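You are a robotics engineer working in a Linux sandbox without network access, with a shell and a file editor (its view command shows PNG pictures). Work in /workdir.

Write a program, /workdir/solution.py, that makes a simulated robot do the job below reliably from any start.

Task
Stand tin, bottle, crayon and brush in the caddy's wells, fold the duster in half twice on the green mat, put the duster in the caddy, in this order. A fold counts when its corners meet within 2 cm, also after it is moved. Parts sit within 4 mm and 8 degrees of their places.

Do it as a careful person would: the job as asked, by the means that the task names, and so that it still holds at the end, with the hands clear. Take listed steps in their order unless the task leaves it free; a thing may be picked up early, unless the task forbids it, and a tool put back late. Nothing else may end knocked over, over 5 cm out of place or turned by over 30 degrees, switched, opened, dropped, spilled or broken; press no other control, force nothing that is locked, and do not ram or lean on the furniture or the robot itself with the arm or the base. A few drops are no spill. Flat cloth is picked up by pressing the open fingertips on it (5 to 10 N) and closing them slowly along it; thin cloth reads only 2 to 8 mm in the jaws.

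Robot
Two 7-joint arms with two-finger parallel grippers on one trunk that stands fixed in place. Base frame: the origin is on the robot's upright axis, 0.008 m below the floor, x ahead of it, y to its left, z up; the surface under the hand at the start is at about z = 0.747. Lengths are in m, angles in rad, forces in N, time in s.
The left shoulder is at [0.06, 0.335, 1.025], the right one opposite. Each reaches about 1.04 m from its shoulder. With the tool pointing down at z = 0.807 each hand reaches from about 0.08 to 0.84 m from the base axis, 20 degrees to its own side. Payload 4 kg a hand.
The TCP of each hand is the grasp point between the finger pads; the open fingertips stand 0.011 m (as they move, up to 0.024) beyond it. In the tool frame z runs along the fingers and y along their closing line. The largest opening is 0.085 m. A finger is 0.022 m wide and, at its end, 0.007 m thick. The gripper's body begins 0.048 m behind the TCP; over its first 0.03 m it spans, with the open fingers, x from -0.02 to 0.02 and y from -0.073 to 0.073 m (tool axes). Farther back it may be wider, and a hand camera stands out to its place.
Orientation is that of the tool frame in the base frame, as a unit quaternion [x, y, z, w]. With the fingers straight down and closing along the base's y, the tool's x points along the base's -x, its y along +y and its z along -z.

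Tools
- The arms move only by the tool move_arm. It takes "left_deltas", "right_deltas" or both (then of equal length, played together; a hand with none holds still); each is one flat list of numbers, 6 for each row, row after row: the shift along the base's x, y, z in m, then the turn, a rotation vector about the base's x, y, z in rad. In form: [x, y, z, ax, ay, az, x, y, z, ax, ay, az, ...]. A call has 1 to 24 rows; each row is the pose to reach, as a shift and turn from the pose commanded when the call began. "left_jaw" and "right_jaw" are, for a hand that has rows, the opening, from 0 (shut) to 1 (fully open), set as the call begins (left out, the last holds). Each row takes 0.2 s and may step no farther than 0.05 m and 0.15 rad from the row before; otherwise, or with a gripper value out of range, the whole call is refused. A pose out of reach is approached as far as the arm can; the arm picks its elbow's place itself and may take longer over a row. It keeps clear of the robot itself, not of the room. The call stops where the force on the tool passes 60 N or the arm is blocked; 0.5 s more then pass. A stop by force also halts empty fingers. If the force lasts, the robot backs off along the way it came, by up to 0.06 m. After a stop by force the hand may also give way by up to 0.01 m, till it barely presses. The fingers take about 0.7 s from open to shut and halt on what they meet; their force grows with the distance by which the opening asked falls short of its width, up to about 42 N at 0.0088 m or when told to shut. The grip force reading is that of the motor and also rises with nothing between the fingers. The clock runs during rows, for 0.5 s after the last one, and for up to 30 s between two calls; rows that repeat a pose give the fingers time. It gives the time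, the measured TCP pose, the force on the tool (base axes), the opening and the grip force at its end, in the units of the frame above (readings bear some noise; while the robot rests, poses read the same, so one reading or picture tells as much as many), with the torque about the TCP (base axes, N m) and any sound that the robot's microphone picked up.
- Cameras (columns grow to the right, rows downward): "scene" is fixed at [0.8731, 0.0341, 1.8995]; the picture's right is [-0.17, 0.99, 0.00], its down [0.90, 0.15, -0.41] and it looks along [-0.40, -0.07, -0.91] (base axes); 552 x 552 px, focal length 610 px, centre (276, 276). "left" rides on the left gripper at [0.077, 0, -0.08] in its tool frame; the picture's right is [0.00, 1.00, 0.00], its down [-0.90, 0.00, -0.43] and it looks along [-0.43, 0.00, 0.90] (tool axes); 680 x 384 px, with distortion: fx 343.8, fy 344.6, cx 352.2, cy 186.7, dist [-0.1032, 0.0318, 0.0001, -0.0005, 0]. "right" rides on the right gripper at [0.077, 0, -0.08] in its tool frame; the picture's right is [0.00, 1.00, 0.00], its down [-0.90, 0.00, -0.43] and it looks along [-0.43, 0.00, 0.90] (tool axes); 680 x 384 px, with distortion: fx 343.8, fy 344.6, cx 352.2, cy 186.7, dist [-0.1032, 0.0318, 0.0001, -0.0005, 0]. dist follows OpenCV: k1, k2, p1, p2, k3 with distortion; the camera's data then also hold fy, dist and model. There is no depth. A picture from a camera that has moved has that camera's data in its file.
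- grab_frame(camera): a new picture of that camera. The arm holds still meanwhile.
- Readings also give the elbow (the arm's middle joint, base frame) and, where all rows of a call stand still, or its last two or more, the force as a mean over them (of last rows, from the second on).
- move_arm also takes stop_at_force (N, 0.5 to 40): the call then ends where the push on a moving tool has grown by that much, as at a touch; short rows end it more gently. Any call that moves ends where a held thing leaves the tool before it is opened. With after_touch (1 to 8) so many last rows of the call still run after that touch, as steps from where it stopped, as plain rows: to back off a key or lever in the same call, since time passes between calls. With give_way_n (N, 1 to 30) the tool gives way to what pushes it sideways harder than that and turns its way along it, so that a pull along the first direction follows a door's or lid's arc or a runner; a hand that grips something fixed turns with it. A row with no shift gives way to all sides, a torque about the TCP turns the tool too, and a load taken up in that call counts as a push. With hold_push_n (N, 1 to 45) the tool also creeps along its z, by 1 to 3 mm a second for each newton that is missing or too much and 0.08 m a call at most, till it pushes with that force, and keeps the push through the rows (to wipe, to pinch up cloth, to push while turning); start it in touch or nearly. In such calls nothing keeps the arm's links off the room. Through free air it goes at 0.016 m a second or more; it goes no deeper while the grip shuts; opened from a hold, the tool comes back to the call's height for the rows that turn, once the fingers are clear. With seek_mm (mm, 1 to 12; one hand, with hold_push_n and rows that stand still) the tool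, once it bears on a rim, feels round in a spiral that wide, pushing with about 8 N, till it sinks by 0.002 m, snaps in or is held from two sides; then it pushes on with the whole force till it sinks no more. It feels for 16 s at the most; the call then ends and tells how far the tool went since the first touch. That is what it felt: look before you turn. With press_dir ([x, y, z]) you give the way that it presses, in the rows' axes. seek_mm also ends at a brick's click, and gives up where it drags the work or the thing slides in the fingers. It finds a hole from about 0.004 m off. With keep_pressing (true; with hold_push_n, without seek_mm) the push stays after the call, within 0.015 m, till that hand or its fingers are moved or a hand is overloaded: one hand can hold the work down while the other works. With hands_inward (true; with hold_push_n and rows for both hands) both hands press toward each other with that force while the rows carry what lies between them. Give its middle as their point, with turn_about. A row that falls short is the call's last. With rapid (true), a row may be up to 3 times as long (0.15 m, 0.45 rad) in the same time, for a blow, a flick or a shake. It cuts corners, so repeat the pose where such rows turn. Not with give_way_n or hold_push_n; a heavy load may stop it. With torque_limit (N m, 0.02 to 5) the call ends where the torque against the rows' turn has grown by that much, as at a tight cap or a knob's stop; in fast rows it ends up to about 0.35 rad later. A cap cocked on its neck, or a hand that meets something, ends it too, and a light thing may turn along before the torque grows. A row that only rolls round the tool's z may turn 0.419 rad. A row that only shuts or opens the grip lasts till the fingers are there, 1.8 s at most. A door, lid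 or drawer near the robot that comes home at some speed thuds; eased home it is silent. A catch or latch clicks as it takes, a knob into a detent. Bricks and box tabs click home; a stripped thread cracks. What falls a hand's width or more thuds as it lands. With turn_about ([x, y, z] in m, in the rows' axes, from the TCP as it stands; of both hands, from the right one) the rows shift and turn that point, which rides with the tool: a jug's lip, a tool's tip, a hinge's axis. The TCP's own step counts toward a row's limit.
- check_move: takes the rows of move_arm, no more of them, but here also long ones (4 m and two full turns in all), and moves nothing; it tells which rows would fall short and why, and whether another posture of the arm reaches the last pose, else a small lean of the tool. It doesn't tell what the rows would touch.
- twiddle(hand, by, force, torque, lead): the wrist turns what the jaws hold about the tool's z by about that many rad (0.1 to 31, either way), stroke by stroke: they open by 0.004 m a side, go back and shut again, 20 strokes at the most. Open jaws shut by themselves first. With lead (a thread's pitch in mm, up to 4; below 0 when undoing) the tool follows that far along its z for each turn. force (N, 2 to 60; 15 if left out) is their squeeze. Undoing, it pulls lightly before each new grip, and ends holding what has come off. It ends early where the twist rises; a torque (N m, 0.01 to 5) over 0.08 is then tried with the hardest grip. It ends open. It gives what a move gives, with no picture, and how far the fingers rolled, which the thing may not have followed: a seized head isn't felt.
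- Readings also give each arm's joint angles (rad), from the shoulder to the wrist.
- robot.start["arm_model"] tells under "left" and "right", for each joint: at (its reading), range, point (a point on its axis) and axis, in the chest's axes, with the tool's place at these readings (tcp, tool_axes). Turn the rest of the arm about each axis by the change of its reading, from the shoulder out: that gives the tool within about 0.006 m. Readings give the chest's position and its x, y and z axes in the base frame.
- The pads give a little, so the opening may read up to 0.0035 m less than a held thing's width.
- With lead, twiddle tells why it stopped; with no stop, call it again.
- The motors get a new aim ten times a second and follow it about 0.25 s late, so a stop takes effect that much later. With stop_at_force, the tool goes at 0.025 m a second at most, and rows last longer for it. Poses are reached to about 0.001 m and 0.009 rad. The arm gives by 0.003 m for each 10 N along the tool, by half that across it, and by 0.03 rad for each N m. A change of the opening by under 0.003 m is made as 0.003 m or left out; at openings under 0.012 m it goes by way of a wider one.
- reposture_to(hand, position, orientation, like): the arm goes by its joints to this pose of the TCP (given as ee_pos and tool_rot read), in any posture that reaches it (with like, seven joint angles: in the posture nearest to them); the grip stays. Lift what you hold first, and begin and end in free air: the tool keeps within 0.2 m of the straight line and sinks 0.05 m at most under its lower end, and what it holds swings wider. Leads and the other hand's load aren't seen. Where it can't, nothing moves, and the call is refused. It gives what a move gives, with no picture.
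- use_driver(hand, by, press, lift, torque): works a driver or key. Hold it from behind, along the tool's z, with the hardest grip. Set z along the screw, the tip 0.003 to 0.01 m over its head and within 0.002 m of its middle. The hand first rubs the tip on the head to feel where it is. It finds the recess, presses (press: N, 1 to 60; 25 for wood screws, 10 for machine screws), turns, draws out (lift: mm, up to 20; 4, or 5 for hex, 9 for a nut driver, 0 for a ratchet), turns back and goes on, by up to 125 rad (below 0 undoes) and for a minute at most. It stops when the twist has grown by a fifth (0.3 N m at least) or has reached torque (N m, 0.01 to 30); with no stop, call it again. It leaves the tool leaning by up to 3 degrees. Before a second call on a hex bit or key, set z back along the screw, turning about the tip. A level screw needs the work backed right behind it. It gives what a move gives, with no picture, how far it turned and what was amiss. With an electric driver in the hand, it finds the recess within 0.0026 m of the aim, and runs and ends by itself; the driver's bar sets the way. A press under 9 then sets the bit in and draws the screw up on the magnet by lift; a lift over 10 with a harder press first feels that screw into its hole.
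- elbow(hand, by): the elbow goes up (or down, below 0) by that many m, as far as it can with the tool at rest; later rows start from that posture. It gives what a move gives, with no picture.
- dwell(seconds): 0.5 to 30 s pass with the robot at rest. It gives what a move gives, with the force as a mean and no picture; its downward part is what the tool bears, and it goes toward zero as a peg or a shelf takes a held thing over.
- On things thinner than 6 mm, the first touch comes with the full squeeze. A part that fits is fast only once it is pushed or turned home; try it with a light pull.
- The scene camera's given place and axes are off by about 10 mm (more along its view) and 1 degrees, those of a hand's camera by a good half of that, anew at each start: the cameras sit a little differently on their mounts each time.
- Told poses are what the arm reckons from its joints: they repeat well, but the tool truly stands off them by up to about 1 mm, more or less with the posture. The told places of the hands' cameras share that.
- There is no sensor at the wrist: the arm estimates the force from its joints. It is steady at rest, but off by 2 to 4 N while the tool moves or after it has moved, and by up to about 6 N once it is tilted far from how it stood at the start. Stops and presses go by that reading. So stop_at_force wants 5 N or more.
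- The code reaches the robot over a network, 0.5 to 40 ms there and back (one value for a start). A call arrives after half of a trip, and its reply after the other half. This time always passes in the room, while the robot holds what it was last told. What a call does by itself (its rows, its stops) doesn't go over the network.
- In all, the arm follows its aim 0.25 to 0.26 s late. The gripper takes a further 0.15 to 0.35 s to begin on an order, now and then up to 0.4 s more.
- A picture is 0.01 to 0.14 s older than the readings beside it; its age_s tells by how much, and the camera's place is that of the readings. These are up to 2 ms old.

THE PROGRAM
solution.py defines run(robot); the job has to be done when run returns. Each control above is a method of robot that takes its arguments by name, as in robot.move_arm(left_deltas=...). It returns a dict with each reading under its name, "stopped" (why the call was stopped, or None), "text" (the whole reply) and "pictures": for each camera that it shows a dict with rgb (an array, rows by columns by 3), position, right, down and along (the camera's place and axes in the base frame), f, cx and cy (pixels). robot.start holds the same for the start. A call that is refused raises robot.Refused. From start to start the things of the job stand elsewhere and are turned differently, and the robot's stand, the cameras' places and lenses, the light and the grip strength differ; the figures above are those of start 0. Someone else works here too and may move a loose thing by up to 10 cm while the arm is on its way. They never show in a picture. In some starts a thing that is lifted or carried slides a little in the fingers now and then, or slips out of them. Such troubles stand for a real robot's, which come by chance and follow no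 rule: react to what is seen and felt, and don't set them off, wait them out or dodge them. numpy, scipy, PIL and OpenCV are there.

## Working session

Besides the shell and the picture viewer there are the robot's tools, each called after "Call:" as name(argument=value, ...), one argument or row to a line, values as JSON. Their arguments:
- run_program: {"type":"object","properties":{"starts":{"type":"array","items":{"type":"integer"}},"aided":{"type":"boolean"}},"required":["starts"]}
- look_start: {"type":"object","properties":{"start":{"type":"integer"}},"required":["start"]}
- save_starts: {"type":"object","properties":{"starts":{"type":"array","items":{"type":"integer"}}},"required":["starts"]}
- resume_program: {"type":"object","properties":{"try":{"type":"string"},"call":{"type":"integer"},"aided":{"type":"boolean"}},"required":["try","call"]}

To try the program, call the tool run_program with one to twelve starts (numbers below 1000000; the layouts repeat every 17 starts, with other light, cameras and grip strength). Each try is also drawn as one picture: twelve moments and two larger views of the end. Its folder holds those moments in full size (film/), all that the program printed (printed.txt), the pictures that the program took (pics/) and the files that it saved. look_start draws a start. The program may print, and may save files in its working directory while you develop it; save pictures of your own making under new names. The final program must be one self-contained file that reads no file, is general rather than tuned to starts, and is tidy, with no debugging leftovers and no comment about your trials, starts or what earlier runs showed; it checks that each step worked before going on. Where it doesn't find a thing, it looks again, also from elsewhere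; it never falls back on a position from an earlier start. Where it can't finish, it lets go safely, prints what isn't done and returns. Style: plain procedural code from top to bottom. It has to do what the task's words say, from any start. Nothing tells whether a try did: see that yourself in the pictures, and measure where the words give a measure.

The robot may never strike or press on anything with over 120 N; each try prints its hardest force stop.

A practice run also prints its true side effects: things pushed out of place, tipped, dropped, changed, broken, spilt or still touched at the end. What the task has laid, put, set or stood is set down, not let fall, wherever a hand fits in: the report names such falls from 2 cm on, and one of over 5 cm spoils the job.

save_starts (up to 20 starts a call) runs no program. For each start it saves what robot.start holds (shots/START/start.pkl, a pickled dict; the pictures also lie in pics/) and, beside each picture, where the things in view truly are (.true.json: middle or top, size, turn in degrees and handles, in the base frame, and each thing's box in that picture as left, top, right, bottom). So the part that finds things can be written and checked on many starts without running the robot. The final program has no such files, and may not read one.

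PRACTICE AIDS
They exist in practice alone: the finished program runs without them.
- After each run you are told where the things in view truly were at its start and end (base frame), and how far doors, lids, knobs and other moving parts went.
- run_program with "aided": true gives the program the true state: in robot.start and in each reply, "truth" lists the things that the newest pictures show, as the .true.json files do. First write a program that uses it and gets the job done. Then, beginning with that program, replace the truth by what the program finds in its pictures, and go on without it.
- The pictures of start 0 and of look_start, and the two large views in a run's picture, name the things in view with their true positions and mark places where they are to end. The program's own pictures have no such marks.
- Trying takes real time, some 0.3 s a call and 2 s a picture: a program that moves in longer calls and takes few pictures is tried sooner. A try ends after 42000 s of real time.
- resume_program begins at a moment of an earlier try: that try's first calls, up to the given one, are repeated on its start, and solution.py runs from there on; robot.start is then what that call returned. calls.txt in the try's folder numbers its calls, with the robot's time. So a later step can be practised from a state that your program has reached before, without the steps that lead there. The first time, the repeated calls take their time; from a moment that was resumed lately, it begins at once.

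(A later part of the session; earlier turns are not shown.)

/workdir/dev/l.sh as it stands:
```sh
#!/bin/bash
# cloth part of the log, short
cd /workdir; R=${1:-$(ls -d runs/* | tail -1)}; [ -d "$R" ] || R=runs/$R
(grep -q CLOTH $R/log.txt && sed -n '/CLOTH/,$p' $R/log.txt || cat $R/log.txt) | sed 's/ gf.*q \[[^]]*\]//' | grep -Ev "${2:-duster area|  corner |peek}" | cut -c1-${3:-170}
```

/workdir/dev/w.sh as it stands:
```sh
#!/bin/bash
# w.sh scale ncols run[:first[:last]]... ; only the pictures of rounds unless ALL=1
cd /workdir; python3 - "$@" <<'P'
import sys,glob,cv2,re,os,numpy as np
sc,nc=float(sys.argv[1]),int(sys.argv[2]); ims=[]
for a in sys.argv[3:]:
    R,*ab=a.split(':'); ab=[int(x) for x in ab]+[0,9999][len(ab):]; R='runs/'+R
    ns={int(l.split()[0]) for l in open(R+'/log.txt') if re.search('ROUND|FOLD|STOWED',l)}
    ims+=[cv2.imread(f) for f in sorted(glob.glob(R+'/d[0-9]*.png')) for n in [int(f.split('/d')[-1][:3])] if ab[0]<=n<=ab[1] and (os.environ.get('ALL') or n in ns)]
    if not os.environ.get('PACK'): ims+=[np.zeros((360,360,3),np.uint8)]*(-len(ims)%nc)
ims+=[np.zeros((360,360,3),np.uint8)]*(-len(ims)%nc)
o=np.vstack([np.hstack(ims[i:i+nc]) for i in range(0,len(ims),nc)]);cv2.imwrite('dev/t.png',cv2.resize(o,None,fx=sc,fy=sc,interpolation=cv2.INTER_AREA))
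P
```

```bash
cd /workdir && cat dev/b_vision.py dev/c_things.py
```

```text
# ---------------------------------------------------------------- pictures

def look(camera):
    """A new picture, with the pose of the hand that took it."""
    reply = S["robot"].grab_frame(camera=camera)
    view = dict(reply["pictures"][camera], camera=camera)
    view["hands"] = {hand: tool_pose(hand) + (opening(hand),) for hand in HANDS}
    keep(view, reply)  # DBG
    return view


def camera_pose(view):
    """The camera's place and axes (as rows), corrected for how it sits on its mount."""
    mount = S["mount"][view["camera"]]
    axes = np.array([view["right"], view["down"], view["along"]])
    return view["position"] + mount[:3] @ axes, turn(mount[3:]).T @ axes


def lens(view):
    matrix = np.array([[view["f"], 0, view["cx"] - 0.5], [0, view.get("fy", view["f"]), view["cy"] - 0.5], [0, 0, 1]])
    return matrix, np.array(view.get("dist", np.zeros(5)), float)


def project(view, points):
    place, axes = camera_pose(view)
    matrix, (k1, k2, p1, p2, k3) = lens(view)
    local = (np.asarray(points) - place) @ axes.T
    depth = np.maximum(local[..., 2], 0.005)
    x, y = np.clip(local[..., 0] / depth, -3, 3), np.clip(local[..., 1] / depth, -3, 3)
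    r = x * x + y * y
    bulge = 1 + r * (k1 + r * (k2 + r * k3))
    return np.stack([matrix[0, 2] + matrix[0, 0] * (x * bulge + 2 * p1 * x * y + p2 * (r + 2 * x * x)),
                     matrix[1, 2] + matrix[1, 1] * (y * bulge + 2 * p2 * x * y + p1 * (r + 2 * y * y))], -1)


def sample(image, pixels):
    """The image's values at these pixels, zero outside it."""
    grid = np.asarray(pixels, np.float32)
    flat = grid.reshape(-1, 2)
    padded = np.pad(flat, ((0, -len(flat) % 1024), (0, 0))).reshape(-1, 1024, 2)
    values = cv2.remap(np.asarray(image, np.float32), padded, None, cv2.INTER_LINEAR)
    return values.reshape((-1,) + image.shape[2:])[:len(flat)].reshape(grid.shape[:-1] + image.shape[2:])


def finger_parts(width):
    """The gripper as convex pieces, in tool axes."""
    tip, inner = tip_reach(width), width / 2
    levels = [(0.011, inner, inner + 0.008, tip), (0.011, inner, inner + 0.016, tip - 0.016), (0.012, inner, inner + 0.018, tip - 0.036)]
    links = [(0.015, inner, inner + 0.034, tip - 0.036), (0.02, inner, inner + 0.036, tip - 0.045), (0.02, 0.0, 0.073, -0.07), (0.02, 0.0, 0.073, -0.08)]
    return [np.array([[sx * x, side * y, z] for x, y0, y1, z in part for sx in (-1, 1) for y in (y0, y1)])
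            for side in (-1, 1) for part in (levels, links)]


def unhidden(view):
    """1 where no gripper stands in the way in this picture."""
    if "unhidden" not in view:
        hidden = np.zeros(view["rgb"].shape[:2], np.uint8)
        for hand, (place, axes, width) in view["hands"].items():
            parts = finger_parts(width)
            if hand != view["camera"]:
                parts += [np.array([[x, y, z] for x in (-0.045, 0.095) for y in (-0.05, 0.05) for z in (-0.07, -0.36)])]
            for part in parts:
                points = place + part @ axes.T
                if hand == view["camera"] or ((points - view["position"]) @ view["along"]).min() > 0.02:
                    cv2.fillConvexPoly(hidden, cv2.convexHull(project(view, points).astype(np.int32)), 1)
        view["unhidden"] = 1.0 - cv2.dilate(hidden, np.ones((9, 9))).astype(np.float32)
    return view["unhidden"]


def colours(view):
    """Masks of the colours that the mat and the things of the job have."""
    if "colours" not in view:
        rgb = cv2.GaussianBlur(view["rgb"].astype(np.float32) / 255, (0, 0), 0.7)
        hue, sat, value = cv2.split(cv2.cvtColor(rgb, cv2.COLOR_RGB2HSV))
        hue = np.where(hue > 330, hue - 360, hue)
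        green = (hue > 80) & (hue < 168) & (sat > 0.1)
        level = np.median(value[green]) if green.sum() > 2000 else 0.5
        view["colours"] = {
            "green": green & (value > 0.3 * level),
            "yellow": (hue > 41) & (hue < 72) & ((sat > 0.45) | (sat > 0.15) & (value > 1.3 * level)),
            "cloth": (hue > 38) & (hue < 70) & (sat > 0.15),
            "tan": np.where(value < 0.97, (hue > 29) & (hue < 46), (hue > 35) & (hue < 58)) & (sat > 0.28) & (value > 0.9 * level),
            "caddy": (hue > 10) & (hue < 33) & (sat > 0.25),
            "brown": (hue > 2) & (hue < 36) & (sat > 0.3) & (value < 1.2 * level),
            "orange": (hue > 5) & (hue < 28) & (sat > 0.35) & (value > 0.85 * level),
            "white": (sat < 0.22) & (value > 1.15 * level) & ~(green & (value < 1.5 * level)) | (sat < 0.1) & (value > 0.9 * level),
            "grey": (sat < 0.35) & ~green,
            "black": (value < 0.9 * level) & (sat < 0.42) & ~green | (value < 0.35 * level)}
        view["colours"]["metal"] = view["colours"]["white"] | view["colours"]["grey"] & (value > 0.8 * level)
    return view["colours"]


def level_grid(centre, half, step, height):
    """A square of points at this height over the mat; rows run along x, columns along y."""
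    offsets = np.arange(-half, half, step)
    x, y = np.meshgrid(centre[0] + offsets, centre[1] + offsets, indexing="ij")
    return np.stack([x, y, np.full_like(x, S["table"] + height)], -1)


def colour_map(views, colour, grid):
    """For each grid point, the share of the views that show it in this colour, and whether any shows it."""
    hits, seen = 0.0, 0.0
    for view in views:
        pixels = project(view, grid)
        hits = hits + sample(colours(view)[colour] * unhidden(view), pixels)
        seen = seen + sample(unhidden(view), pixels)
    return hits / np.maximum(seen, 0.5), seen > 0.5


def largest_patch(mask):
    labels, count = ndimage.label(mask)
    return labels == 1 + np.argmax(np.bincount(labels.ravel())[1:]) if count else np.zeros(mask.shape, bool)


def local(frame, points):
    """Base points in a level frame (x, y, yaw) that lies on the mat."""
    return (np.asarray(points) - at_height(frame, 0)) @ turn([0, 0, frame[2]])


def placed(frame, points):
    """Points of a level frame (x, y, yaw) in the base frame."""
    return at_height(frame, 0) + np.asarray(points, float) @ turn([0, 0, frame[2]]).T


def find_edges(image, pixels, normals, reach, falling=False):
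    """The clearest colour step within `reach` pixels along each normal, and its size."""
    offsets = np.arange(-reach - 1.5, reach + 1.51, 0.5)
    across = normals[:, None] * offsets[:, None]
    along = normals[:, None, ::-1] * [1, -1]
    profile = sum(sample(image, pixels[:, None] + across + k * along) for k in (-1, 0, 1)) / 3
    steps = profile[:, :-4] - profile[:, 4:]
    steps = steps if falling else np.linalg.norm(steps, axis=-1)
    offsets = offsets[2:-2]
    peaks = (steps[:, 1:-1] >= steps[:, :-2]) & (steps[:, 1:-1] >= steps[:, 2:])
    liking = np.sqrt(np.maximum(steps[:, 1:-1], 0)) * peaks * np.exp(-0.5 * (offsets[1:-1] / reach) ** 2)
    best, each = 1 + liking.argmax(1), np.arange(len(pixels))
    before, size, after = steps[each, best - 1], steps[each, best], steps[each, best + 1]
    fine = np.clip(0.25 * (after - before) / np.maximum(2 * size - before - after, 1e-3), -0.25, 0.25)
    return pixels + normals * (offsets[best] + fine)[:, None], size * (liking.max(1) > 0)


def picture_normals(view, points, tangents):
    """Where the points fall in the picture, and the direction to the right of their tangents there."""
    pixels = project(view, points)
    return pixels, unit(project(view, points + 0.0005 * tangents) - pixels)[:, ::-1] * [-1, 1]


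# ---------------------------------------------------------------- mat, caddy and cameras

def outline(half_x, half_y, radius, z, spacing):
    """Points and tangents anticlockwise round a rectangle whose corners are rounded with this radius."""
    points, tangents = [], []
    for quarter, (sx, sy) in enumerate([(1, 1), (-1, 1), (-1, -1), (1, -1)]):
        corner = np.array([sx * half_x, sy * half_y, z])
        count = int(np.ceil(radius * np.pi / 2 / spacing))
        for angle in (quarter + (np.arange(count) + 0.5) / max(count, 1)) * np.pi / 2:
            points.append(corner + radius * heading(angle))
            tangents.append(heading(angle + np.pi / 2))
        length = 2 * (half_y if quarter % 2 else half_x)
        count = int(length / spacing)
        for part in (np.arange(count) + 0.5) / max(count, 1):
            tangents.append(heading((quarter + 2) * np.pi / 2))
            points.append(corner + radius * heading((quarter + 1) * np.pi / 2) + part * length * tangents[-1])
    return np.array(points), np.array(tangents)


def caddy_edges():
    """The edges of the caddy's top face, each with the face on the left of its tangent."""
    points, tangents = outline(*CADDY_HALF, 0, CADDY_TOP, 0.008)
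    holes = [(TRAY, outline(TRAY_HALF, TRAY_HALF, 0, CADDY_TOP, 0.008))]
    holes += [([thing["well"], WELL_ROW, 0], outline(*thing["rim"], CADDY_TOP, 0.003)) for thing in THINGS.values()]
    return (np.vstack([points] + [rim[0] + centre for centre, rim in holes]),
            np.vstack([tangents] + [-rim[1] for _, rim in holes]))


def match_caddy(view, frame, search):
    """The caddy's edges in this picture, sought up to `search` pixels from where the frame puts them."""
    points, tangents = caddy_edges()
    pixels, normals = picture_normals(view, placed(frame, points), tangents @ turn([0, 0, frame[2]]).T)
    red = view["rgb"][..., 0].astype(np.float32)
    soft = cv2.GaussianBlur(red, (0, 0), 1.2)
    slopes = np.dstack(np.gradient(soft)[::-1]) * unhidden(view)[..., None]
    arms = pixels - np.median(pixels, 0)
    steps = np.arange(-search, search + 1, 2.0)
    shifts = np.stack(np.meshgrid(steps, steps), -1).reshape(-1, 1, 2)
    warps = [(0, 0)] if search < 15 else [(grow, twist) for grow in (-0.06, -0.03, 0, 0.03, 0.06) for twist in (-0.015, 0.015)]
    best = -1.0
    for grow, twist in warps:
        warped = pixels + grow * arms + twist * arms[:, ::-1] * [-1, 1]
        scores = np.clip(-(sample(slopes, warped[::2] + shifts) * normals[::2]).sum(-1), 0, 6).sum(1)
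        if scores.max() > best:
            best, guess = scores.max(), warped + shifts[scores.argmax()]
    x, y = np.clip(arms / 200, -3, 3).T
    one, zero = np.ones_like(x), np.zeros_like(x)
    flow = np.array([[one, zero, x, y, zero, zero, x * x, x * y], [zero, one, zero, zero, x, y, x * y, y * y]]).transpose(2, 0, 1)
    lever = (normals[:, :, None] * flow).sum(1)
    for reach in (5, 3, 2, 2):
        seen = (sample(unhidden(view), guess + 4 * normals) > 0.99) & (sample(unhidden(view), guess - 4 * normals) > 0.99)
        found, size = find_edges(red, guess, normals, reach, falling=True)
        errors = ((found - guess) * normals).sum(1)
        weights = seen * (size > 7) / (1 + (3 * errors / reach) ** 2)
        guess = guess + flow @ np.linalg.solve(lever.T @ (weights[:, None] * lever) + 0.1 * np.eye(8), lever.T @ (weights * errors))
    good = seen & (size > 7) & (np.abs(errors) < 1.0)
    return dict(view=view, points=points[good], pixels=found[good], normals=normals[good], share=good.sum() / max(seen.sum(), 60))


def edge_errors(matches, frame):
    return np.concatenate([((project(m["view"], placed(frame, m["points"])) - m["pixels"]) * m["normals"]).sum(1) for m in matches])


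def fit_caddy(view, frame, search):
    """The caddy's frame from its edges in this picture, and the share of them that was found."""
    match = match_caddy(view, frame, search)
    if len(match["points"]) > 20:
        frame = least_squares(lambda f: edge_errors([match], f), frame, loss="soft_l1", x_scale=0.005).x
    return frame, match["share"]


def calibrate(views, frame, felt=None):
    """Work out the cameras' mounts, the mat's height (unless it was felt) and the caddy's frame from these pictures of the caddy."""
    cameras = sorted({view["camera"] for view in views})

    def misfit(values, matches):
        S["table"] = felt or values[3]
        S["mount"].update(zip(cameras, values[4:].reshape(-1, 6)))
        return np.r_[edge_errors(matches, values), values[4:] / np.tile(np.repeat([0.005, 0.009], 3), len(cameras)) * 2]

    values = np.concatenate([frame, [S["table"]]] + [S["mount"][camera] for camera in cameras])
    for search in (36, 16, 4):
        matches = [match for match in (match_caddy(view, values, search) for view in views) if match["share"] > 0.6]
        if len(matches) < 3:
            return None
        values = least_squares(misfit, values, args=(matches,), loss="soft_l1", f_scale=2.0, x_scale=0.005).x
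        spread = np.median(np.abs(misfit(values, matches)))
    return values[:3] if spread < 0.6 and len(matches) >= len(views) - 1 else None


def rough_caddy(views):
    """The caddy's frame, but for a half turn, as that of a patch of its colour and size with green round it."""
    grid = level_grid(S["mat"], 0.6, 0.004, 0.02)
    on_mat = (np.abs(local(S["mat"], grid)[..., :2]) < MAT_HALF + 0.01).all(-1)
    wood = (colour_map(views, "caddy", grid)[0] * on_mat - colour_map(views, "green", grid)[0]).astype(np.float32)
    best = (0.0, None)
    for yaw in np.radians(np.arange(0, 180, 2)):
        out = (np.abs(local([0, 0, yaw], level_grid([0, 0], 0.22, 0.004, 0))[..., :2]) - CADDY_HALF).max(-1)
        pattern = (out < 0) * (0.3 + (out > -0.02)) - (out > 0.004) * (out < 0.024)
        scores = cv2.filter2D(wood, -1, (pattern / np.abs(pattern).sum()).astype(np.float32), borderType=cv2.BORDER_CONSTANT)
        if scores.max() > max(best[0], 0.3):
            best = (scores.max(), np.r_[grid.reshape(-1, 3)[scores.argmax(), :2], yaw])
    return best[1]


def find_caddy(view):
    """The caddy's frame from a picture that shows it whole, or None."""
    rough = rough_caddy([view])
    if rough is None:
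        return None
    frame, share = max((fit_caddy(view, rough + [0, 0, half_turn], 20) for half_turn in (0, np.pi)), key=lambda fit: fit[1])
    return frame if share > 0.5 else None


def find_mat(views):
    """The mat's frame, from its near and its left edge: x points away from the robot."""
    grid = level_grid([0.6, 0.0], 0.9, 0.004, 0.0)
    share, seen = colour_map(views, "green", grid)
    patch = ndimage.binary_fill_holes(largest_patch(ndimage.binary_opening(share > 0.4, np.ones((4, 4)))))
    if patch.sum() < 10000:
        return None
    border = grid[patch & ndimage.binary_dilation(seen & ~patch)]

    def straightness(yaw):
        return sum((np.histogram(line, np.arange(-1.3, 1.3, 0.008))[0] ** 2.0).sum() for line in local([0, 0, yaw], border).T[:2])

    yaw = max(np.radians(np.arange(-44.75, 45, 0.5)), key=straightness)
    spread = local([0, 0, yaw], grid[patch])
    middle = placed([0, 0, yaw], [np.percentile(spread[:, 0], 0.2) + MAT_HALF[0], np.percentile(spread[:, 1], 99.8) - MAT_HALF[1], 0])
    return np.array([middle[0], middle[1], yaw])


# ---------------------------------------------------------------- finding the four things

def facing(thing, eye, points):
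    """Which of these points on the thing it doesn't itself hide from the eye (all in its own axes)."""
    heights, radii, _ = zip(*thing["profile"])
    path = points[:, None] + unit(eye - points)[:, None] * np.arange(0.0015, 0.06, 0.002)[:, None]
    out = np.linalg.norm(np.maximum(np.abs(path[..., :2]) - thing["core"], 0), axis=-1)
    inside = (out < np.interp(path[..., 2], heights, radii) - 0.0002) & (path[..., 2] > 0.0002) & (path[..., 2] < heights[-1] - 0.0002)
    return ~inside.any(1) & (points[:, 2] >= thing.get("sunk", 0.0))


def shape(thing):
    """The thing's rings, one for each profile row, and points spread over its coloured bands."""
    if "rings" not in thing:
        rows = thing["profile"]
        thing["rings"] = [outline(*thing["core"], radius, height, 0.003) for height, radius, _ in rows]
        thing["paint"] = {}
        for (z0, r0, colour), (z1, r1, _) in zip(rows, rows[1:]):
            for part in (0.3, 0.7):
                thing["paint"].setdefault(colour, []).extend(outline(*thing["core"], r0 + part * (r1 - r0), z0 + part * (z1 - z0), 0.006)[0])
        for part in (0.35, 0.75):
            for end in (0, -1):
                thing["paint"].setdefault(rows[end][2], []).extend(thing["rings"][end][0][::2] * [part, part, 1])
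        thing["paint"] = {colour: np.array(points) for colour, points in thing["paint"].items()}
    return thing["rings"], thing["paint"]


def body(thing, pose):
    """Points all over the thing in this pose (foot, axes)."""
    return pose[0] + np.vstack([ring[::3] for ring, _ in shape(thing)[0]]) @ pose[1].T


def middle_of(thing, pose):
    return pose[0] + pose[1][:, 2] * thing["profile"][-1][0] / 2


def thing_edges(thing, eye, up):
    """Points and tangents of the edges that show from the eye, all in the thing's own axes; low bare metal mirrors the mat."""
    rows, rings = thing["profile"], shape(thing)[0]
    points, tangents = [], []
    for i, (ring, along) in enumerate(rings):
        outside = np.cross(along, UP)
        sides = [-UP if j < 0 else UP if j == len(rows) - 1 else
                 outside * (rows[j + 1][0] - rows[j][0]) - UP * (rows[j + 1][1] - rows[j][1]) for j in (i - 1, i)]
        below, above = [((eye - ring) * side).sum(1) > 0 for side in sides]
        shows = (below | above) if i in (0, len(rows) - 1) or rows[i][2] != rows[i - 1][2] else (below != above)
        points += list(ring[shows])
        tangents += list(along[shows])
    for (z0, r0, _), (z1, r1, _) in zip(rows, rows[1:]):
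        cosine = (r0 + (r1 - r0) / (z1 - z0) * (eye[2] - z0)) / np.hypot(*eye[:2])
        if abs(cosine) < 0.9 and not any(thing["core"]):
            for angle in bearing(eye) + np.arccos(cosine) * np.array([-1, 1]):
                low, high = r0 * heading(angle) + z0 * UP, r1 * heading(angle) + z1 * UP
                for part in np.arange(0.0015, z1 - z0, 0.003) / (z1 - z0):
                    points.append(low + part * (high - low))
                    tangents.append(unit(high - low))
    points, tangents = np.array(points), np.array(tangents)
    keep = facing(thing, eye, points)
    if rows[-1][2] == "metal":
        keep &= (points[:, 2] >= rows[1][0]) & (points[:, 2] <= rows[2][0]) | (points @ up > up[2] * rows[-1][0] / 2 + 0.008)
    return points[keep], tangents[keep]


def contrast_image(view):
    if "lab" not in view:
        view["lab"] = cv2.cvtColor(view["rgb"].astype(np.float32) / 255, cv2.COLOR_RGB2Lab)
    return view["lab"]


def likeness(view, thing, feet, axes):
    """How much the picture looks like the thing with its foot at each of these nearby places, and how much of it is in view."""
    middle = feet.mean(0)
    eye = (camera_pose(view)[0] - middle) @ axes
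    centre = axes[:, 2] * thing["profile"][-1][0] / 2
    shifts = (project(view, feet + centre) - project(view, middle + centre))[:, None]
    points, tangents = thing_edges(thing, eye, axes[2])
    pixels, normals = picture_normals(view, middle + points[::2] @ axes.T, tangents[::2] @ axes.T)
    across = normals * max(2.0, 0.002 * view["f"] / np.linalg.norm(eye))
    seen = sample(unhidden(view), pixels + shifts)
    steps = np.linalg.norm(sample(contrast_image(view), pixels + shifts + across) - sample(contrast_image(view), pixels + shifts - across), axis=-1)
    score = ((np.minimum(steps / 22, 1) * seen).sum(1) / np.maximum(seen.sum(1), 5)) ** 2
    rim = project(view, middle + points @ axes.T)
    for colour, points in shape(thing)[1].items():
        pixels = project(view, middle + points @ axes.T)
        mirrors_mat = (colour == "metal") & (points @ axes[2] < (points @ axes[2]).max() - 0.0015)
        pixels = pixels[facing(thing, eye, points) & ~mirrors_mat & (np.linalg.norm(pixels[:, None] - rim, axis=-1).min(1) > 1.6)]
        if len(pixels) > 2:
            pixels = pixels + shifts
            hits = sample(colours(view)[colour] * unhidden(view), pixels).sum(1)
            score = score * (0.1 + 0.9 * (hits + 1) / (sample(unhidden(view), pixels).sum(1) + 2)) ** 0.6
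    return score, seen.mean(1)


def fit_thing(view, thing, pose, loose, frame=np.eye(3), reaches=(7, 4, 2.5, 2.5)):
    """Fit a pose (foot, axes) to the thing's edges; `loose` is how far it may shift along and turn about the frame's axes.

    Gives the pose and the share of the edges in view that were found."""
    centre = middle_of(thing, pose)

    def moved(values):
        spin = turn(frame @ (values * loose)[3:])
        return centre + frame @ (values * loose)[:3] + spin @ (pose[0] - centre), spin @ pose[1]

    def misfit(values):
        foot, axes = moved(values)
        return np.r_[((project(view, foot + points[good] @ axes.T) - found[good]) * normals[good]).sum(1), np.tile(values, 4) * 0.3]

    values = np.zeros(6)
    for reach in reaches:
        foot, axes = moved(values)
        points, tangents = thing_edges(thing, (camera_pose(view)[0] - foot) @ axes, axes[2])
        pixels, normals = picture_normals(view, foot + points @ axes.T, tangents @ axes.T)
        found, size = find_edges(contrast_image(view), pixels, normals, reach)
        seen = sample(unhidden(view), pixels) > 0.99
        good = seen & (size > 4)
        if good.sum() < 10:
            return pose, 0.0
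        values = least_squares(misfit, values, loss="cauchy", f_scale=reach / 4, max_nfev=15).x
    return moved(values), (np.abs(misfit(values)[:good.sum()]) < 1.5).sum() / max(seen.sum(), len(points) / 3)


def attitudes(thing, fallen):
    """The ways in which the thing can stand, or else rest after a fall, with the height of its foot's middle."""
    upright = [turn([0, 0, yaw]) for yaw in (np.arange(10) * np.pi / 10 if any(thing["core"]) else [0])]
    lying = [turn([0, 0, yaw]) @ turn([np.pi / 2, 0, 0]) for yaw in np.arange(20) * np.pi / 10]
    choices = lying + [axes @ turn([np.pi, 0, 0]) for axes in upright if thing["profile"][-1][0] < 0.04] if fallen else upright
    return [(axes, -body(thing, (np.zeros(3), axes))[:, 2].min()) for axes in choices]


def ground(points):
    """The height over the mat of what a thing would rest on at these places."""
    inner = local(S["caddy"], points)
    on_caddy = (np.abs(inner[..., :2]) < CADDY_HALF).all(-1)
    return np.where((np.abs((inner - TRAY)[..., :2]) < TRAY_HALF).all(-1), TRAY_FLOOR, on_caddy * CADDY_TOP)


def search_thing(views, thing, centres, fallen=False):
    """The likeliest poses of the thing within 4 cm of these places, best first, as (score, pose)."""
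    found = []
    for centre in centres:
        showing = [view for view in views if sample(unhidden(view), project(view, level_grid(centre, 0.041, 0.04, 0.02))).max() > 0]
        for axes, height in attitudes(thing, fallen) if showing else []:
            middles = level_grid(centre, 0.041, 0.0035, height).reshape(-1, 3)
            feet = middles + ground(middles)[:, None] * UP - middle_of(thing, (0, axes)) * [1, 1, 0]
            scores, seen = np.array([likeness(view, thing, feet, axes) for view in showing]).transpose(1, 0, 2)
            score = (scores * seen ** 3).sum(0) / np.maximum((seen ** 3).sum(0), 0.7)
            score *= (np.abs(local(S["mat"], feet)[:, :2]) < MAT_HALF + 0.005).all(1)
            found.append((score.max(), (feet[score.argmax()], axes)))
    return sorted(found, key=lambda each: -each[0])


def mat_places():
    """Places that cover the part of the mat which the arms reach."""
    return placed(S["mat"], [[x, y, 0] for x in np.arange(-0.30, 0.2, 0.08) for y in np.arange(-0.4, 0.41, 0.08)])


def rate_thing(view, thing, pose):
    """The pose fitted where the thing rests, and how well it then agrees with the picture (0 to 1)."""
    fits = []
    for tilt, weight in ((0.0, 1.0), (0.04, 0.75)):
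        fitted, share = fit_thing(view, thing, pose, np.array([0.01, 0.01, 0, tilt, tilt, 0.3]))
        fits.append((weight * share ** 3 * likeness(view, thing, fitted[0][None], fitted[1])[0][0] ** 0.5, fitted))
        if not 0.06 < fits[0][0] < 0.5:
            break
    return max(fits, key=lambda fit: fit[0] * (fit[1][1][:, 2] @ pose[1][:, 2] > np.cos(0.15)))


def spot_thing(view, thing, near):
    """The pose of the thing where it stands or lies near this place in a close picture, or None."""
    fits = [(0.2, None)]
    for fallen in (False, True):
        if max(fit[0] for fit in fits) < 0.6:
            fits += [rate_thing(view, thing, pose) for _, pose in search_thing([view], thing, [near], fallen)[:4]]
    print('   spot', np.round([f[0] for f in fits[1:]], 2), (max(fits, key=lambda fit: fit[0])[1] or [np.zeros(1)])[0].round(3))  # DBG
    return max(fits, key=lambda fit: fit[0])[1]


def likely_places(views, thing, fallen):
    """Where on the mat the thing seems to be in these pictures, likeliest first."""
    rated = [max((rate_thing(view, thing, pose) for view in views), key=lambda fit: fit[0]) + (score,)
             for score, pose in search_thing(views, thing, mat_places(), fallen)[:10] if score > 0.05]
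    poses = []
    for _, pose, _ in sorted(rated, key=lambda each: -each[0] * each[2] ** 0.5):
        if all(np.linalg.norm(middle_of(thing, pose) - middle_of(thing, other)) > 0.03 for other in poses):
            poses.append(pose)
    return poses[:3]
```

```bash
cd /workdir && cat dev/d_stand.py; ls runs | tail -20; dev/l.sh 031_start14 | tail -20
```

```text
# ---------------------------------------------------------------- getting to know the bench

def look_from(hand, target, distance, aside=0.0, lean=0.0):
    """A picture of the target, with the camera turned `aside` from the arm's own direction."""
    travel(hand, *viewpoint(hand, target, distance, bearing(target - SHOULDER[hand]) + aside, lean), JAW)
    return look(hand)


def survey(hand, round_=0):
    """Pictures from high up that together show the mat; each round looks from other places."""
    park(other_hand(hand))
    places = placed(S["mat"], [[-0.14 + 0.07 * (round_ % 2), y, 0] for y in (0.15, -0.12)])
    return [look_from(hand, place, 0.46, S["mat"][2] - bearing(place - SHOULDER[hand]) + 0.4 * round_, 0.3) for place in places]


def locate_caddy(views):
    """Find the caddy in these pictures or in new ones, and then in one from right above it."""
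    for round_ in range(3):
        rough = rough_caddy(views)
        for _ in range(2):
            if rough is not None:
                view = look_from("right", at_height(rough, CADDY_TOP), 0.38, 0.5 * round_, 0.3)
                frame = find_caddy(view)
                if frame is not None:
                    S["caddy"] = frame
                    return view
                rough = rough_caddy([view])
        views = survey("right", round_)
    raise RuntimeError("the caddy was not found")


def feel_table():
    """The mat's height from a light touch on the tray's floor, or None."""
    park("left")
    spot = placed(S["caddy"], TRAY + (TRAY_FLOOR + tip_reach(0) + 0.012) * UP)
    spot -= 0.05 * heading(bearing(spot - SHOULDER["right"]))
    travel("right", spot, reaching("right", spot + 0.1 * UP, tool_axes(0.0)), 0.0)
    touched = not shift("right", -0.024 * UP, speed=0.012, stop_at_force=6)
    height = tool_pose("right")[0][2] - tip_reach(0) + 0.0005 - TRAY_FLOOR
    return height if touched and abs(height - S["table"]) < 0.008 else None


def learn_bench():
    """Find mat, caddy and things, and work out how the cameras sit on the hands."""
    move(jaws={hand: JAW for hand in HANDS}, wait=2,
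         **{hand: [(np.array([0.56, -0.23 * SENSE[hand], 1.16]), tool_axes(0, 0.45))] for hand in HANDS})
    overview = [look(hand) for hand in HANDS]
    S["mat"] = find_mat(overview)
    if S["mat"] is None:
        S["mat"] = find_mat(overview + [look("scene")])
    if S["mat"] is None:
        raise RuntimeError("the green mat was not found")
    for round_ in range(3):
        park("left")
        views = [locate_caddy(overview)]
        views += [look_from("right", placed(S["caddy"], [0, y, CADDY_TOP]), 0.25, aside + 0.2 * round_)
                  for y, aside in ((0.09, -1.6), (-0.03, -0.2), (0.09, 1.1), (0.05, 2.3))]
        park("right")
        views += [look_from("left", at_height(S["caddy"], CADDY_TOP), 0.33, aside + 0.2 * round_) for aside in (1.3, 0, -1.6)]
        frame = calibrate(views, S["caddy"])
        if frame is not None:
            break
        S["mount"] = {camera: np.zeros(6) for camera in S["mount"]}
        S["table"] = TABLE_GUESS
    else:
        raise RuntimeError("the cameras could not be checked against the caddy")
    S["caddy"] = frame
    print('cal0', S["caddy"].round(4), round(S["table"], 4))  # DBG
    frame = calibrate(views, frame, feel_table())
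    S["caddy"] = S["caddy"] if frame is None else frame
    S["mat"] = find_mat(overview)
    print('cal', S["caddy"].round(4), round(S["table"], 4), S["mat"].round(3), tr('caddy'))  # DBG
    views = overview + survey("right")
    for name, thing in THINGS.items():
        S["poses"][name] = next(iter(likely_places(views[1:], thing, False)), None)
    note_duster(views)


def note_duster(views):
    """Remember where the duster lies, so that the fingers keep off it."""
    grid = level_grid(S["mat"], 0.55, 0.004, 0.008)
    on_mat = (np.abs(local(S["mat"], grid)[..., :2]) < MAT_HALF).all(-1)
    patch = largest_patch(ndimage.binary_opening((colour_map(views, "yellow", grid)[0] > 0.7) & on_mat, np.ones((2, 2))))
    heights = np.minimum(ndimage.distance_transform_edt(patch) * 0.006, 0.05)
    S["heap"] = (grid + heights[..., None] * UP)[::2, ::2][patch[::2, ::2]]


# ---------------------------------------------------------------- standing the things in their wells

def well_place(name, height):
    return placed(S["caddy"], [THINGS[name]["well"], WELL_ROW, height])


def obstacles(name):
    """Points on the other things, the caddy and the duster."""
    points = [body(THINGS[other], pose) for other, pose in S["poses"].items() if other != name and pose is not None]
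    caddy = [outline(*CADDY_HALF, 0, z, 0.008)[0] for z in (0.01, CADDY_TOP - 0.002)]
    caddy += [[[x, y, CADDY_TOP - 0.002] for x in np.linspace(-0.11, 0.11, 23) for y in (0.078, 0.1, 0.125)]]
    return np.vstack(points + [placed(S["caddy"], np.vstack(caddy)), S["heap"]])


def clearance(place, axes, width, points):
    """How far the gripper and its camera stay from these points."""
    tip, inner = tip_reach(width), width / 2
    own = (points - place) @ axes
    own[:, 1] = np.abs(own[:, 1])
    boxes = np.array([[[-0.011, inner - 0.008, tip - 0.016], [0.011, inner + 0.010, tip]],
                      [[-0.012, inner - 0.008, tip - 0.036], [0.012, inner + 0.018, tip - 0.016]],
                      [[-0.02, 0.0, -0.08], [0.02, max(inner + 0.034, 0.062), tip - 0.05]],
                      [[-0.02, inner, tip - 0.05], [0.02, inner + 0.034, tip - 0.036]],
                      [[-0.047, 0.0, -0.3], [0.047, 0.064, -0.07]],
                      [[0.04, 0.0, -0.18], [0.11, 0.04, -0.068]]])[:, :, None]
    return np.linalg.norm(np.maximum(np.maximum(boxes[:, 0] - own, own - boxes[:, 1]), 0), axis=-1).min()


def grips(thing, pose, lean):
    """The tool poses with this lean that hold the thing by two opposite sides, as (place, axes, width)."""
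    top, radius = thing["profile"][-1][0], max(row[1] for row in thing["profile"])
    upright = abs(pose[1][2, 2]) > 0.7
    if any(thing["core"]):
        yaws = bearing(pose[1][:, 0]) + np.pi / 2 * np.array([0, 1, 2, 3] if upright else [1, 3])
    else:
        yaws = np.arange(24) * np.pi / 12 if upright else bearing(pose[1][:, 2]) + np.array([0, np.pi])
    for yaw in yaws:
        axes = tool_axes(yaw, lean)
        width = 2 * (radius + np.abs(axes[:, 1] @ pose[1])[:2] @ thing["core"])
        dip = 0.011 * abs(np.sin(lean))
        if top > 0.04:
            spot, beyond = pose[0] + 0.039 * pose[1][:, 2], 0.010
        else:
            spot, beyond = pose[0] + (0.0205 + dip * upright) * pose[1][:, 2], 0.0045
        lowest = body(thing, pose)[:, 2].min() + 0.0015
        spot[2] += max(0, lowest - (spot[2] - beyond * np.cos(lean) - dip))
        yield spot + (beyond - tip_reach(width)) * axes[:, 2], axes, width


def merit(hand, place, axes, width, points):
    """How good a tool pose is for taking or leaving a thing; below 0 it can't be used."""
    if not (in_reach(hand, place, axes) and in_reach(hand, place + 0.09 * UP, axes)):
        return -1.0
    room = min(clearance(place - back * axes[:, 2], axes, width, points) for back in (0, 0.02, 0.05))
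    twist = abs(arm_angles(hand, place, axes)[3])
    return 1 + min(room, 0.012) / 0.004 - 0.03 * twist ** 2 - 0.6 * (twist > 2.4)


def plan_carry(hand, name, pose, goal, tips=(0.0,), yaws=np.arange(24) * np.pi / 12):
    """The best way to take the thing and leave its lowest middle at the goal, tipped by one of `tips`.

    Gives (merit, tool pose that takes it, width, tool pose that leaves it), or None."""
    thing, points, best = THINGS[name], obstacles(name), None
    for tip in tips:
        for lean in ((0, 0.15, 0.3, 0.45, 0.6) if tip == 0 else (-0.4, -0.55)):
            for place, axes, width in grips(thing, pose, lean):
                taking = merit(hand, place, axes, width + 0.02, points) - abs(lean)
                tipped = turn(tip * axes[:, 1])
                if taking < 0 or best and taking + 4 < best[0] or tip and (tipped @ pose[1])[2, 2] < pose[1][2, 2] + 0.9:
                    continue
                for yaw in yaws:
                    spin = turn([0, 0, yaw - bearing((tipped @ pose[1])[:, 0])]) @ tipped
                    hanging = (body(thing, pose) - place) @ spin.T
                    end = goal - np.r_[(spin @ (middle_of(thing, pose) - place))[:2], hanging[:, 2].min()]
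                    leaving = merit(hand, end, spin @ axes, width + 0.012, points[points[:, 2] > goal[2] + 0.014])
                    if leaving > 0 and (best is None or taking + leaving > best[0]):
                        best = (taking + leaving, (place, axes), width, (end, spin @ axes))
    return best


def free_places(name, near):
    """Places on the mat in both hands' reach with room round them, the nearest first."""
    places = level_grid([0.48, 0.0], 0.2, 0.04, 0).reshape(-1, 3)
    places = places[(np.abs(local(S["mat"], places)[:, :2]) < MAT_HALF - 0.06).all(1) & (ground(places) == 0)]
    room = np.linalg.norm((places[:, None] - obstacles(name))[..., :2], axis=-1).min(1)
    return places[np.argsort(0.1 * np.linalg.norm(places - near, axis=1) - np.minimum(room, 0.10))]


def plan_step(name, pose):
    """The next carry that brings the thing nearer to standing in its well, as (hand, plan, whether it ends in the well)."""
    thing = THINGS[name]
    if pose[1][2, 2] > 0.7:
        yaws = S["caddy"][2] + np.pi / 2 + (np.array([0, np.pi]) if any(thing["core"]) else np.arange(24) * np.pi / 12)
        for hand in HANDS[::-1]:
            plan = plan_carry(hand, name, pose, well_place(name, WELL_FLOOR), yaws=yaws)
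            if plan:
                return hand, plan, True
    goals = free_places(name, pose[0])[:2]
    for tip in (np.pi / 2, 0.0):
        yaws = np.arange(24) * np.pi / 12 if tip else np.arange(-2, 3) * 0.25 - np.pi / 2
        plans = [(hand, plan_carry(hand, name, pose, goal, (tip,), yaws), False) for hand in HANDS for goal in goals]
        if any(each[1] for each in plans):
            return max((each for each in plans if each[1]), key=lambda each: each[1][0])
    raise RuntimeError(f"the {name} is out of reach")


def look_at_thing(name, near, aside=-1.1):
    hand = "right" if np.linalg.norm((near - SHOULDER["right"])[:2]) < 0.85 else "left"
    park(other_hand(hand))
    return look_from(hand, at_height(near, 0.03), 0.22, aside)


def locate_thing(name):
    """The thing's pose from a close look; where it is not as last seen, search the whole mat for it."""
    thing, last = THINGS[name], S["poses"][name]
    if last is not None:
        view = look_at_thing(name, middle_of(thing, last))
        pose = spot_thing(view, thing, middle_of(thing, last))
        if pose:
            return pose
    for round_ in range(3):
        views = survey(HANDS[round_ != 1], round_)
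        note_duster(views)
        for fallen in (False, True):
            for guess in likely_places(views, thing, fallen):
                near = middle_of(thing, guess)
                view = look_at_thing(name, near, (-1.1, 1.1, 0.0)[round_])
                pose = spot_thing(view, thing, near)
                if pose:
                    return pose
    raise RuntimeError(f"the {name} was not found")


def take_thing(hand, name, grip, width):
    """Close the fingers on the thing, unless it is no longer where it was seen."""
    thing, (place, axes) = THINGS[name], grip
    clear = body(thing, S["poses"][name])[:, 2].max() + 0.04 - place[2]
    if not travel(hand, place - clear / -axes[2, 2] * axes[:, 2], axes, width + 0.02):
        return False
    for final in (False, True):
        rating, pose = rate_thing(look(hand), thing, S["poses"][name])
        off = pose[0] - S["poses"][name][0]
        print('   take', round(rating, 2), (off * 1000).round(1), (1000 * (middle_of(thing, pose) - tr(name, 'centre'))).round(1))  # DBG
        if rating < 0.15 or np.linalg.norm(off) > 0.005:
            return False
        S["poses"][name], place = pose, place + off
        if not final and not go(hand, place, axes, speed=0.025, stop_at_force=10, wait=1):
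            return False
    set_jaw(hand, width - 0.007)
    return abs(opening(hand) - width) < 0.004


def in_hand(hand, held):
    """The pose of a thing that lies at `held` in the tool's frame."""
    place, axes = tool_pose(hand)
    return place + axes @ held[0], axes @ held[1]


def in_tool(hand, pose):
    place, axes = tool_pose(hand)
    return (pose[0] - place) @ axes, axes.T @ pose[1]


def seen_in_hand(view, hand, thing, held):
    """Where the thing shows in the fingers, which let it slide down and turn a little between them; None if it doesn't."""
    (foot, axes), across = in_hand(hand, held), tool_pose(hand)[1][:, 1]
    level = unit(np.cross(UP, across))
    frame = np.column_stack([level, across, np.cross(level, across)])
    fits = []
    for slide in (0.0, -0.004, 0.004, 0.008, 0.012, 0.016, 0.02, 0.024):
        pose, share = fit_thing(view, thing, (foot + slide * frame[:, 2], axes),
                                np.array([0.0005, 0.0003, 0.002, 0.004, 0.02, 0.015]), frame, (6, 3, 2.5))
        fits.append((share - 2 * abs(slide) - 0.5 * np.linalg.norm(pose[1][:, 2] - axes[:, 2]), pose))
        if share > 0.92:
            break
    share, pose = max(fits, key=lambda fit: fit[0])
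    print('   in hand', round(share, 2), len(fits), (1000 * (in_tool(hand, pose)[0] - held[0])).round(1), np.degrees(Rotation.from_matrix(in_tool(hand, pose)[1] @ held[1].T).as_rotvec()).round(1))  # DBG
    return in_tool(hand, pose) if share > 0.5 else None


def lower_thing(hand, held, height):
    """Lower the held thing till it bears, and give the height of its foot then."""
    shift(hand, (S["table"] + height - 0.004 - in_hand(hand, held)[0][2]) * UP, speed=0.012, stop_at_force=6)
    return in_hand(hand, held)[0][2] - S["table"]


def insert_thing(hand, name, held, width, first_sight):
    """Line the held thing up with its well and lower it in. Tells whether it went down to the well's floor."""
    thing = THINGS[name]
    for attempt in range(4):
        view = look(hand)
        frame, share = fit_caddy(view, S["caddy"], 8)
        print('   caddy', round(share, 2), (1000 * (frame - S["caddy"])).round(1))  # DBG
        sight = seen_in_hand(view, hand, thing, held)
        if share < 0.4 or abs(opening(hand) - width) > 0.004:
            return False
        S["caddy"] = frame
        if sight and (first_sight is None or np.linalg.norm(body(thing, sight) - body(thing, first_sight), axis=1).max() > 0.0012):
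            held = first_sight = sight
        foot, axes = in_hand(hand, held)
        print('   held err', (1000 * (middle_of(thing, (foot, axes)) - tr(name, 'centre'))).round(1), 'tilt', np.degrees(np.arccos(min(1, axes[2, 2]))).round(1), tr(name, 'tilt'))  # DBG
        spin = turn(np.cross(axes[:, 2], UP))
        if any(thing["core"]):
            spin = turn([0, 0, wrap(frame[2] + np.pi / 2 - bearing((spin @ axes)[:, 0]), np.pi)]) @ spin
        axes = spin @ tool_pose(hand)[1]
        settle(hand, well_place(name, CADDY_TOP + 0.003) - axes @ held[0], axes)
        height = lower_thing(hand, held, WELL_FLOOR)
        print('   lowered', round(height, 4))  # DBG
        if height > CADDY_TOP + 0.002:
            foot, axes = in_hand(hand, held)
            held, height = in_tool(hand, (at_height(foot, CADDY_TOP), axes)), CADDY_TOP
        elif height > WELL_FLOOR + 0.005 and attempt > 0:
            shift(hand, 0.0, wait=5, hold_push_n=6, seek_mm=3 + attempt, press_dir=[0, 0, -1])
            height = in_hand(hand, held)[0][2] - S["table"]
            say('   seek %.4f' % height, hand)  # DBG
        if height < WELL_FLOOR + 0.005:
            return True
        shift(hand, (CADDY_TOP + 0.006 - height) * UP, speed=0.05, wait=1)
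    return False


def passing_height(thing, held, width, mark, points):
    """The least height of the TCP at which the hand and the held thing pass over these points at a waymark."""
    place, axes = pose_at(mark)
    camera = [[0.11, y, -0.068] for y in (-0.04, 0.04)]
    hull = np.vstack([body(thing, held), camera] + finger_parts(width)) @ axes.T
    gaps = np.linalg.norm((points - place)[:, :2], axis=1)[:, None] - np.linalg.norm(hull[:, :2], axis=1)
    return 0.013 + (points[:, 2:] - hull[:, 2])[gaps < 0.018].max(initial=S["table"] - hull[:, 2].min())


def carry_thing(hand, name, held, end, above):
    """Carry the held thing to `above` over the tool pose `end`, by a low way that bends round what is tall."""
    points = obstacles(name)
    first, last = waymarks(hand, [end])
    parts = np.linspace(0, 1, 3 + int(max(np.linalg.norm((last - first)[:3]) / 0.016, np.linalg.norm((last - first)[3:]) / 0.1)))
    side = np.r_[heading(bearing(last - first) + np.pi / 2), np.zeros(4)]
    ways = [first + np.outer(parts, last - first) + np.outer(np.sin(np.pi * parts), bow * side) for bow in (0, -0.05, 0.05, -0.1, 0.1)]
    costs = []
    for way in ways:
        needed = np.array([passing_height(THINGS[name], held, opening(hand), mark, points) for mark in way])
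        needed[[0, -1]] = np.maximum(needed[[0, -1]], [first[2] + 0.01, last[2] + above])
        way[:, 2] = (needed - 0.6 * np.linalg.norm(way[:, None, :2] - way[:, :2], axis=-1)).max(1)
        length = np.linalg.norm(np.diff(way[:, :3], axis=0), axis=1).sum()
        usable = (np.abs(local(S["mat"], way[:, :3])[:, :2]) < MAT_HALF - 0.04).all() and all(in_reach(hand, *pose_at(mark)) for mark in way)
        costs.append(length * (way[:, 2].mean() - min(first[2], last[2])) + (not usable) * (1 + (way is not ways[0])))
    way = ways[np.argmin(costs)]
    return move(speed=0.12, wait=1, **{hand: [pose_at(mark) for mark in way]})


def let_go(hand, width):
    """Open the fingers a little and draw them back."""
    set_jaw(hand, width + 0.012, wait=3)
    shift(hand, -0.055 * tool_pose(hand)[1][:, 2] + 0.01 * UP, speed=0.1)


def check_caddy(target):
    """A close picture of this place on the caddy (in its own frame), which is looked for anew if it has moved."""
    park("left")
    for _ in range(3):
        view = look_from("right", placed(S["caddy"], target), 0.26, -0.6)
        frame, share = fit_caddy(view, S["caddy"], 14)
        if share > 0.55:
            S["caddy"] = frame
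            return view
        locate_caddy([view])
    raise RuntimeError("the caddy was lost from sight")


def is_seated(view, name):
    """Whether the picture shows the thing standing on the floor of its well."""
    thing = dict(THINGS[name], sunk=CADDY_TOP - WELL_FLOOR)
    home = (well_place(name, WELL_FLOOR), turn([0, 0, S["caddy"][2] + np.pi / 2]))
    pose, share = fit_thing(view, thing, home, np.array([0.001, 0.001, 0.0003, 0.01, 0.01, 0.02]), reaches=(4, 2.5, 2.5))
    score = likeness(view, thing, pose[0][None], pose[1])[0][0]
    top = pose[0] + (shape(thing)[0][-1][0] * [0.6, 0.6, 1]) @ pose[1].T
    coloured = sample(colours(view)[thing["profile"][-1][2]], project(view, top)).mean()
    print('   seated?', name, round(share, 2), round(score, 2), round(coloured, 2), (1000 * (pose[0] - home[0])).round(1), tr(name))  # DBG
    seated = share > 0.6 and score > 0.12 and coloured > 0.4 and np.linalg.norm(pose[0] - home[0]) < 0.0045 and pose[1][2, 2] > np.cos(0.14)
    if seated:
        S["poses"][name] = pose
    return seated


def stand_thing(name):
    """Stand one thing in its well; one that has fallen is first stood up on the mat."""
    thing = THINGS[name]
    for _ in range(10):
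        pose = S["poses"][name] = locate_thing(name)
        hand, (_, grip, width, end), to_well = plan_step(name, pose)
        print(name, S["now"]["time"], hand, to_well, 'merit', round(_, 2), 'lean', np.linalg.norm(split_turn(grip[1])[1]).round(2), 'yaws', round(split_turn(grip[1])[0], 2), round(split_turn(end[1])[0], 2))  # DBG
        park(other_hand(hand))
        if not take_thing(hand, name, grip, width):
            let_go(hand, width + 0.008)
            continue
        grip, held = tool_pose(hand), in_tool(hand, S["poses"][name])
        squared = turn(np.cross(held[1][:, 2], unit(held[1][:, 2] * [1, 0, 1]))) @ held[1]
        held = (middle_of(thing, held) * [1, 0, 1] - middle_of(thing, (0, squared)), squared)
        sight = seen_in_hand(look(hand), hand, thing, held)
        arrived = carry_thing(hand, name, held, end, CADDY_TOP - WELL_FLOOR + 0.015)
        done = arrived and to_well and insert_thing(hand, name, held, width, sight)
        if not done and opening(hand) > width - 0.005:
            if to_well or not arrived:
                spare = free_places(name, grip[0])[0] - np.r_[middle_of(thing, pose)[:2], body(thing, pose)[:, 2].min()]
                end = (grip[0] + spare, grip[1])
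                carry_thing(hand, name, held, end, 0.015)
            go(hand, end[0] + 0.02 * UP, end[1], speed=0.08)
            shift(hand, -0.026 * UP, speed=0.012, stop_at_force=6)
        S["poses"][name] = in_hand(hand, held)
        let_go(hand, width)
        if to_well and is_seated(check_caddy([thing["well"] / 2, WELL_ROW - 0.02, CADDY_TOP]), name):
            return
    raise RuntimeError(f"the {name} would not go into its well")
024_start10
025_start0
025_start12
025_start3
025_start9
026_start0
027_start0
028_start0
029_start0
030_start1
030_start12
030_start3
030_start6
030_start9
031_start12
031_start13
031_start14
031_start15
031_start2
031_start4
 50 ROUND 2 314.2 area 0.87 1111 h [11  0  3  7] depth [7 8 8 5] [272 299 307 296] [388 439]
 52 ROUND 3 333.0 area 0.89 1111 h [8 0 4 4] depth [7 7 6 5] [283 302 308 308] [425 424]
 52    uncurl left [0.398 0.232 0.736] 0.007
 52    pinched {'left': ([0.415, 0.213], 0.0016)}
 54 ROUND 4 362.9 area 0.90 1111 h [0 0 3 3] depth [9 7 6 5] [282 296 312 307] [425 421]
 56 ROUND 5 381.9 area 0.96 1111 h [0 0 4 2] depth [10  9  5  5] [309 309 313 313] [438 441]
 56    hem [(0.53, [[0.62, -0.03], [0.63, 0.24]])]
 56    pinched {'right': ([0.624, -0.033], 0.0019), 'left': ([0.634, 0.236], 0.0019)}
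 58 ROUND 6 412.6 area 0.96 1111 h [ 5  0 -3  3] depth [9 8 6 6] [305 310 300 312] [433 435]
 60 ROUND 7 432.2 area 0.98 1111 h [ 2 -1  0  3] depth [10  7  5  5] [313 312 312 315] [443 442]
 60 FLAT 432.2
 60    pinched {'left': ([0.534, 0.218], 0.0019), 'right': ([0.518, -0.025], 0.0019)}
 62 FOLD1 [0.16  0.321] area 0.503 gaps [10, 6, 315, 316, 320, 312] z [3. 7. 4. 1.]
 62    pinched {'right': ([0.547, 0.093], 0.0024)}
 63    at pinch gaps [10, 5, 274, 275, 279, 271] z [2. 6. 4. 1.]
 65 FOLD2 [0.158 0.165] area 0.250 gaps [9, 11, 9, 3, 10, 12] z [1. 1. 4. 1.]
 66    pinched {'right': ([0.52, 0.041], 0.0035)}
 67    at pinch gaps [9, 12, 7, 1, 11, 9] z [1. 1. 5. 2.]
 68    laid gaps [3, 13, 26, 19, 29, 17] z [6. 6. 8. 6.]
 70 STOWED [0.155 0.171] gaps [3, 14, 26, 19, 29, 17] z [6. 6. 8. 6.]
```

```bash
cd /workdir && python3 -c "import mujoco" ; for s in 2 4 15; do dev/l.sh 031_start$s | tail -12; done; ALL=1 dev/w.sh 0.9 4 031_start2:49 031_start4:49 031_start14:60 ; ls runs/031_start2; cat start0/pics/*.true.json 2>/dev/null | head -50
```

```text
 47 ROUND 3 343.8 area 0.94 1111 h [ 1  7  4 -2] depth [5 8 5 7] [306 305 306 295] [433 423]
 49 ROUND 4 363.3 area 0.98 1111 h [2 5 4 0] depth [5 8 5 7] [312 315 314 311] [445 441]
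 49 FLAT 363.3
 49    pinched {'left': ([0.551, 0.153], 0.0021), 'right': ([0.584, -0.088], 0.0021)}
 51 FOLD1 [0.161 0.318] area 0.502 gaps [3, 3, 315, 316, 318, 313] z [2. 1. 1. 1.]
 51    pinched {'right': ([0.582, 0.056], 0.0021)}
 52    at pinch gaps [1, 13, 277, 263, 276, 265] z [2. 1. 1. 3.]
 54 FOLD2 [0.171 0.176] area 0.252 gaps [79, 23, 15, 67, 64, 28] z [3. 2. 1. 1.]
 55    pinched {'right': ([0.563, -0.009], 0.0039)}
 56    at pinch gaps [92, 23, 15, 75, 76, 28] z [3. 1. 1. 1.]
 57    laid gaps [101, 19, 81, 37, 21, 66] z [6. 8. 9. 6.]
 59 STOWED [0.164 0.169] gaps [101, 19, 81, 37, 21, 66] z [6. 7. 8. 6.]
 47 ROUND 3 313.8 area 0.99 1111 h [0 3 0 0] depth [7 6 8 6] [319 316 306 317] [436 454]
 49 ROUND 4 331.6 area 1.01 1111 h [0 2 0 1] depth [8 7 9 7] [316 317 314 316] [442 451]
 49 FLAT 331.6
 49    pinched {'left': ([0.486, 0.218], 0.002), 'right': ([0.57, -0.012], 0.002)}
 51 FOLD1 [0.162 0.325] area 0.519 gaps [10, 3, 308, 316, 319, 306] z [3. 1. 6. 6.]
 51    pinched {'right': ([0.559, 0.108], 0.002)}
 52    at pinch gaps [8, 12, 279, 275, 287, 267] z [2. 1. 6. 4.]
 54 FOLD2 [0.175 0.242] area 0.304 gaps [99, 147, 166, 22, 170, 94] z [1. 1. 6. 1.]
 55    pinched {'right': ([0.506, 0.068], 0.0029)}
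 56    at pinch gaps [95, 159, 168, 26, 181, 85] z [ 1.  1.  8. 14.]
 57    laid gaps [112, 124, 67, 29, 148, 83] z [ 6. 13. 18.  7.]
 59 STOWED [0.163 0.189] gaps [112, 124, 66, 29, 148, 83] z [ 6. 13. 18.  7.]
 78 ROUND 13 651.9 area 0.96 1111 h [-7  3 -6  2] depth [6 7 5 8] [300 309 312 301] [432 431]
 80 ROUND 14 670.3 area 0.98 1111 h [-7  2 -5  3] depth [7 8 6 7] [314 308 312 309] [445 434]
 80 FLAT 670.3
 80    pinched {'left': ([0.616, 0.153], 0.0017), 'right': ([0.579, -0.083], 0.0017)}
 82 FOLD1 [0.16 0.32] area 0.506 gaps [7, 13, 313, 311, 316, 307] z [15. 11.  1.  9.]
 82    pinched {'right': ([0.592, 0.01], 0.0024)}
 83    at pinch gaps [6, 16, 285, 276, 285, 276] z [12.  9.  1.  9.]
 85 FOLD2 [0.175 0.176] area 0.264 gaps [34, 20, 31, 40, 52, 13] z [ 1.  1. 14. 12.]
 86    pinched {'right': ([0.559, -0.051], 0.0027)}
 87    at pinch gaps [35, 23, 28, 39, 50, 13] z [ 1.  1. 14. 14.]
 88    laid gaps [20, 19, 21, 38, 29, 20] z [ 6.  7. 24. 20.]
 90 STOWED [0.158 0.171] gaps [20, 18, 21, 36, 29, 19] z [ 6.  7. 24. 20.]
calls.txt
d038.png
d039.png
d040.png
d041.png
d043.png
d045.png
d047.png
d049.png
d051.png
d054.png
d057.png
d059.png
film
film.png
log.txt
moves.txt
pics
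pics.pkl
printed.txt
solution.py
```

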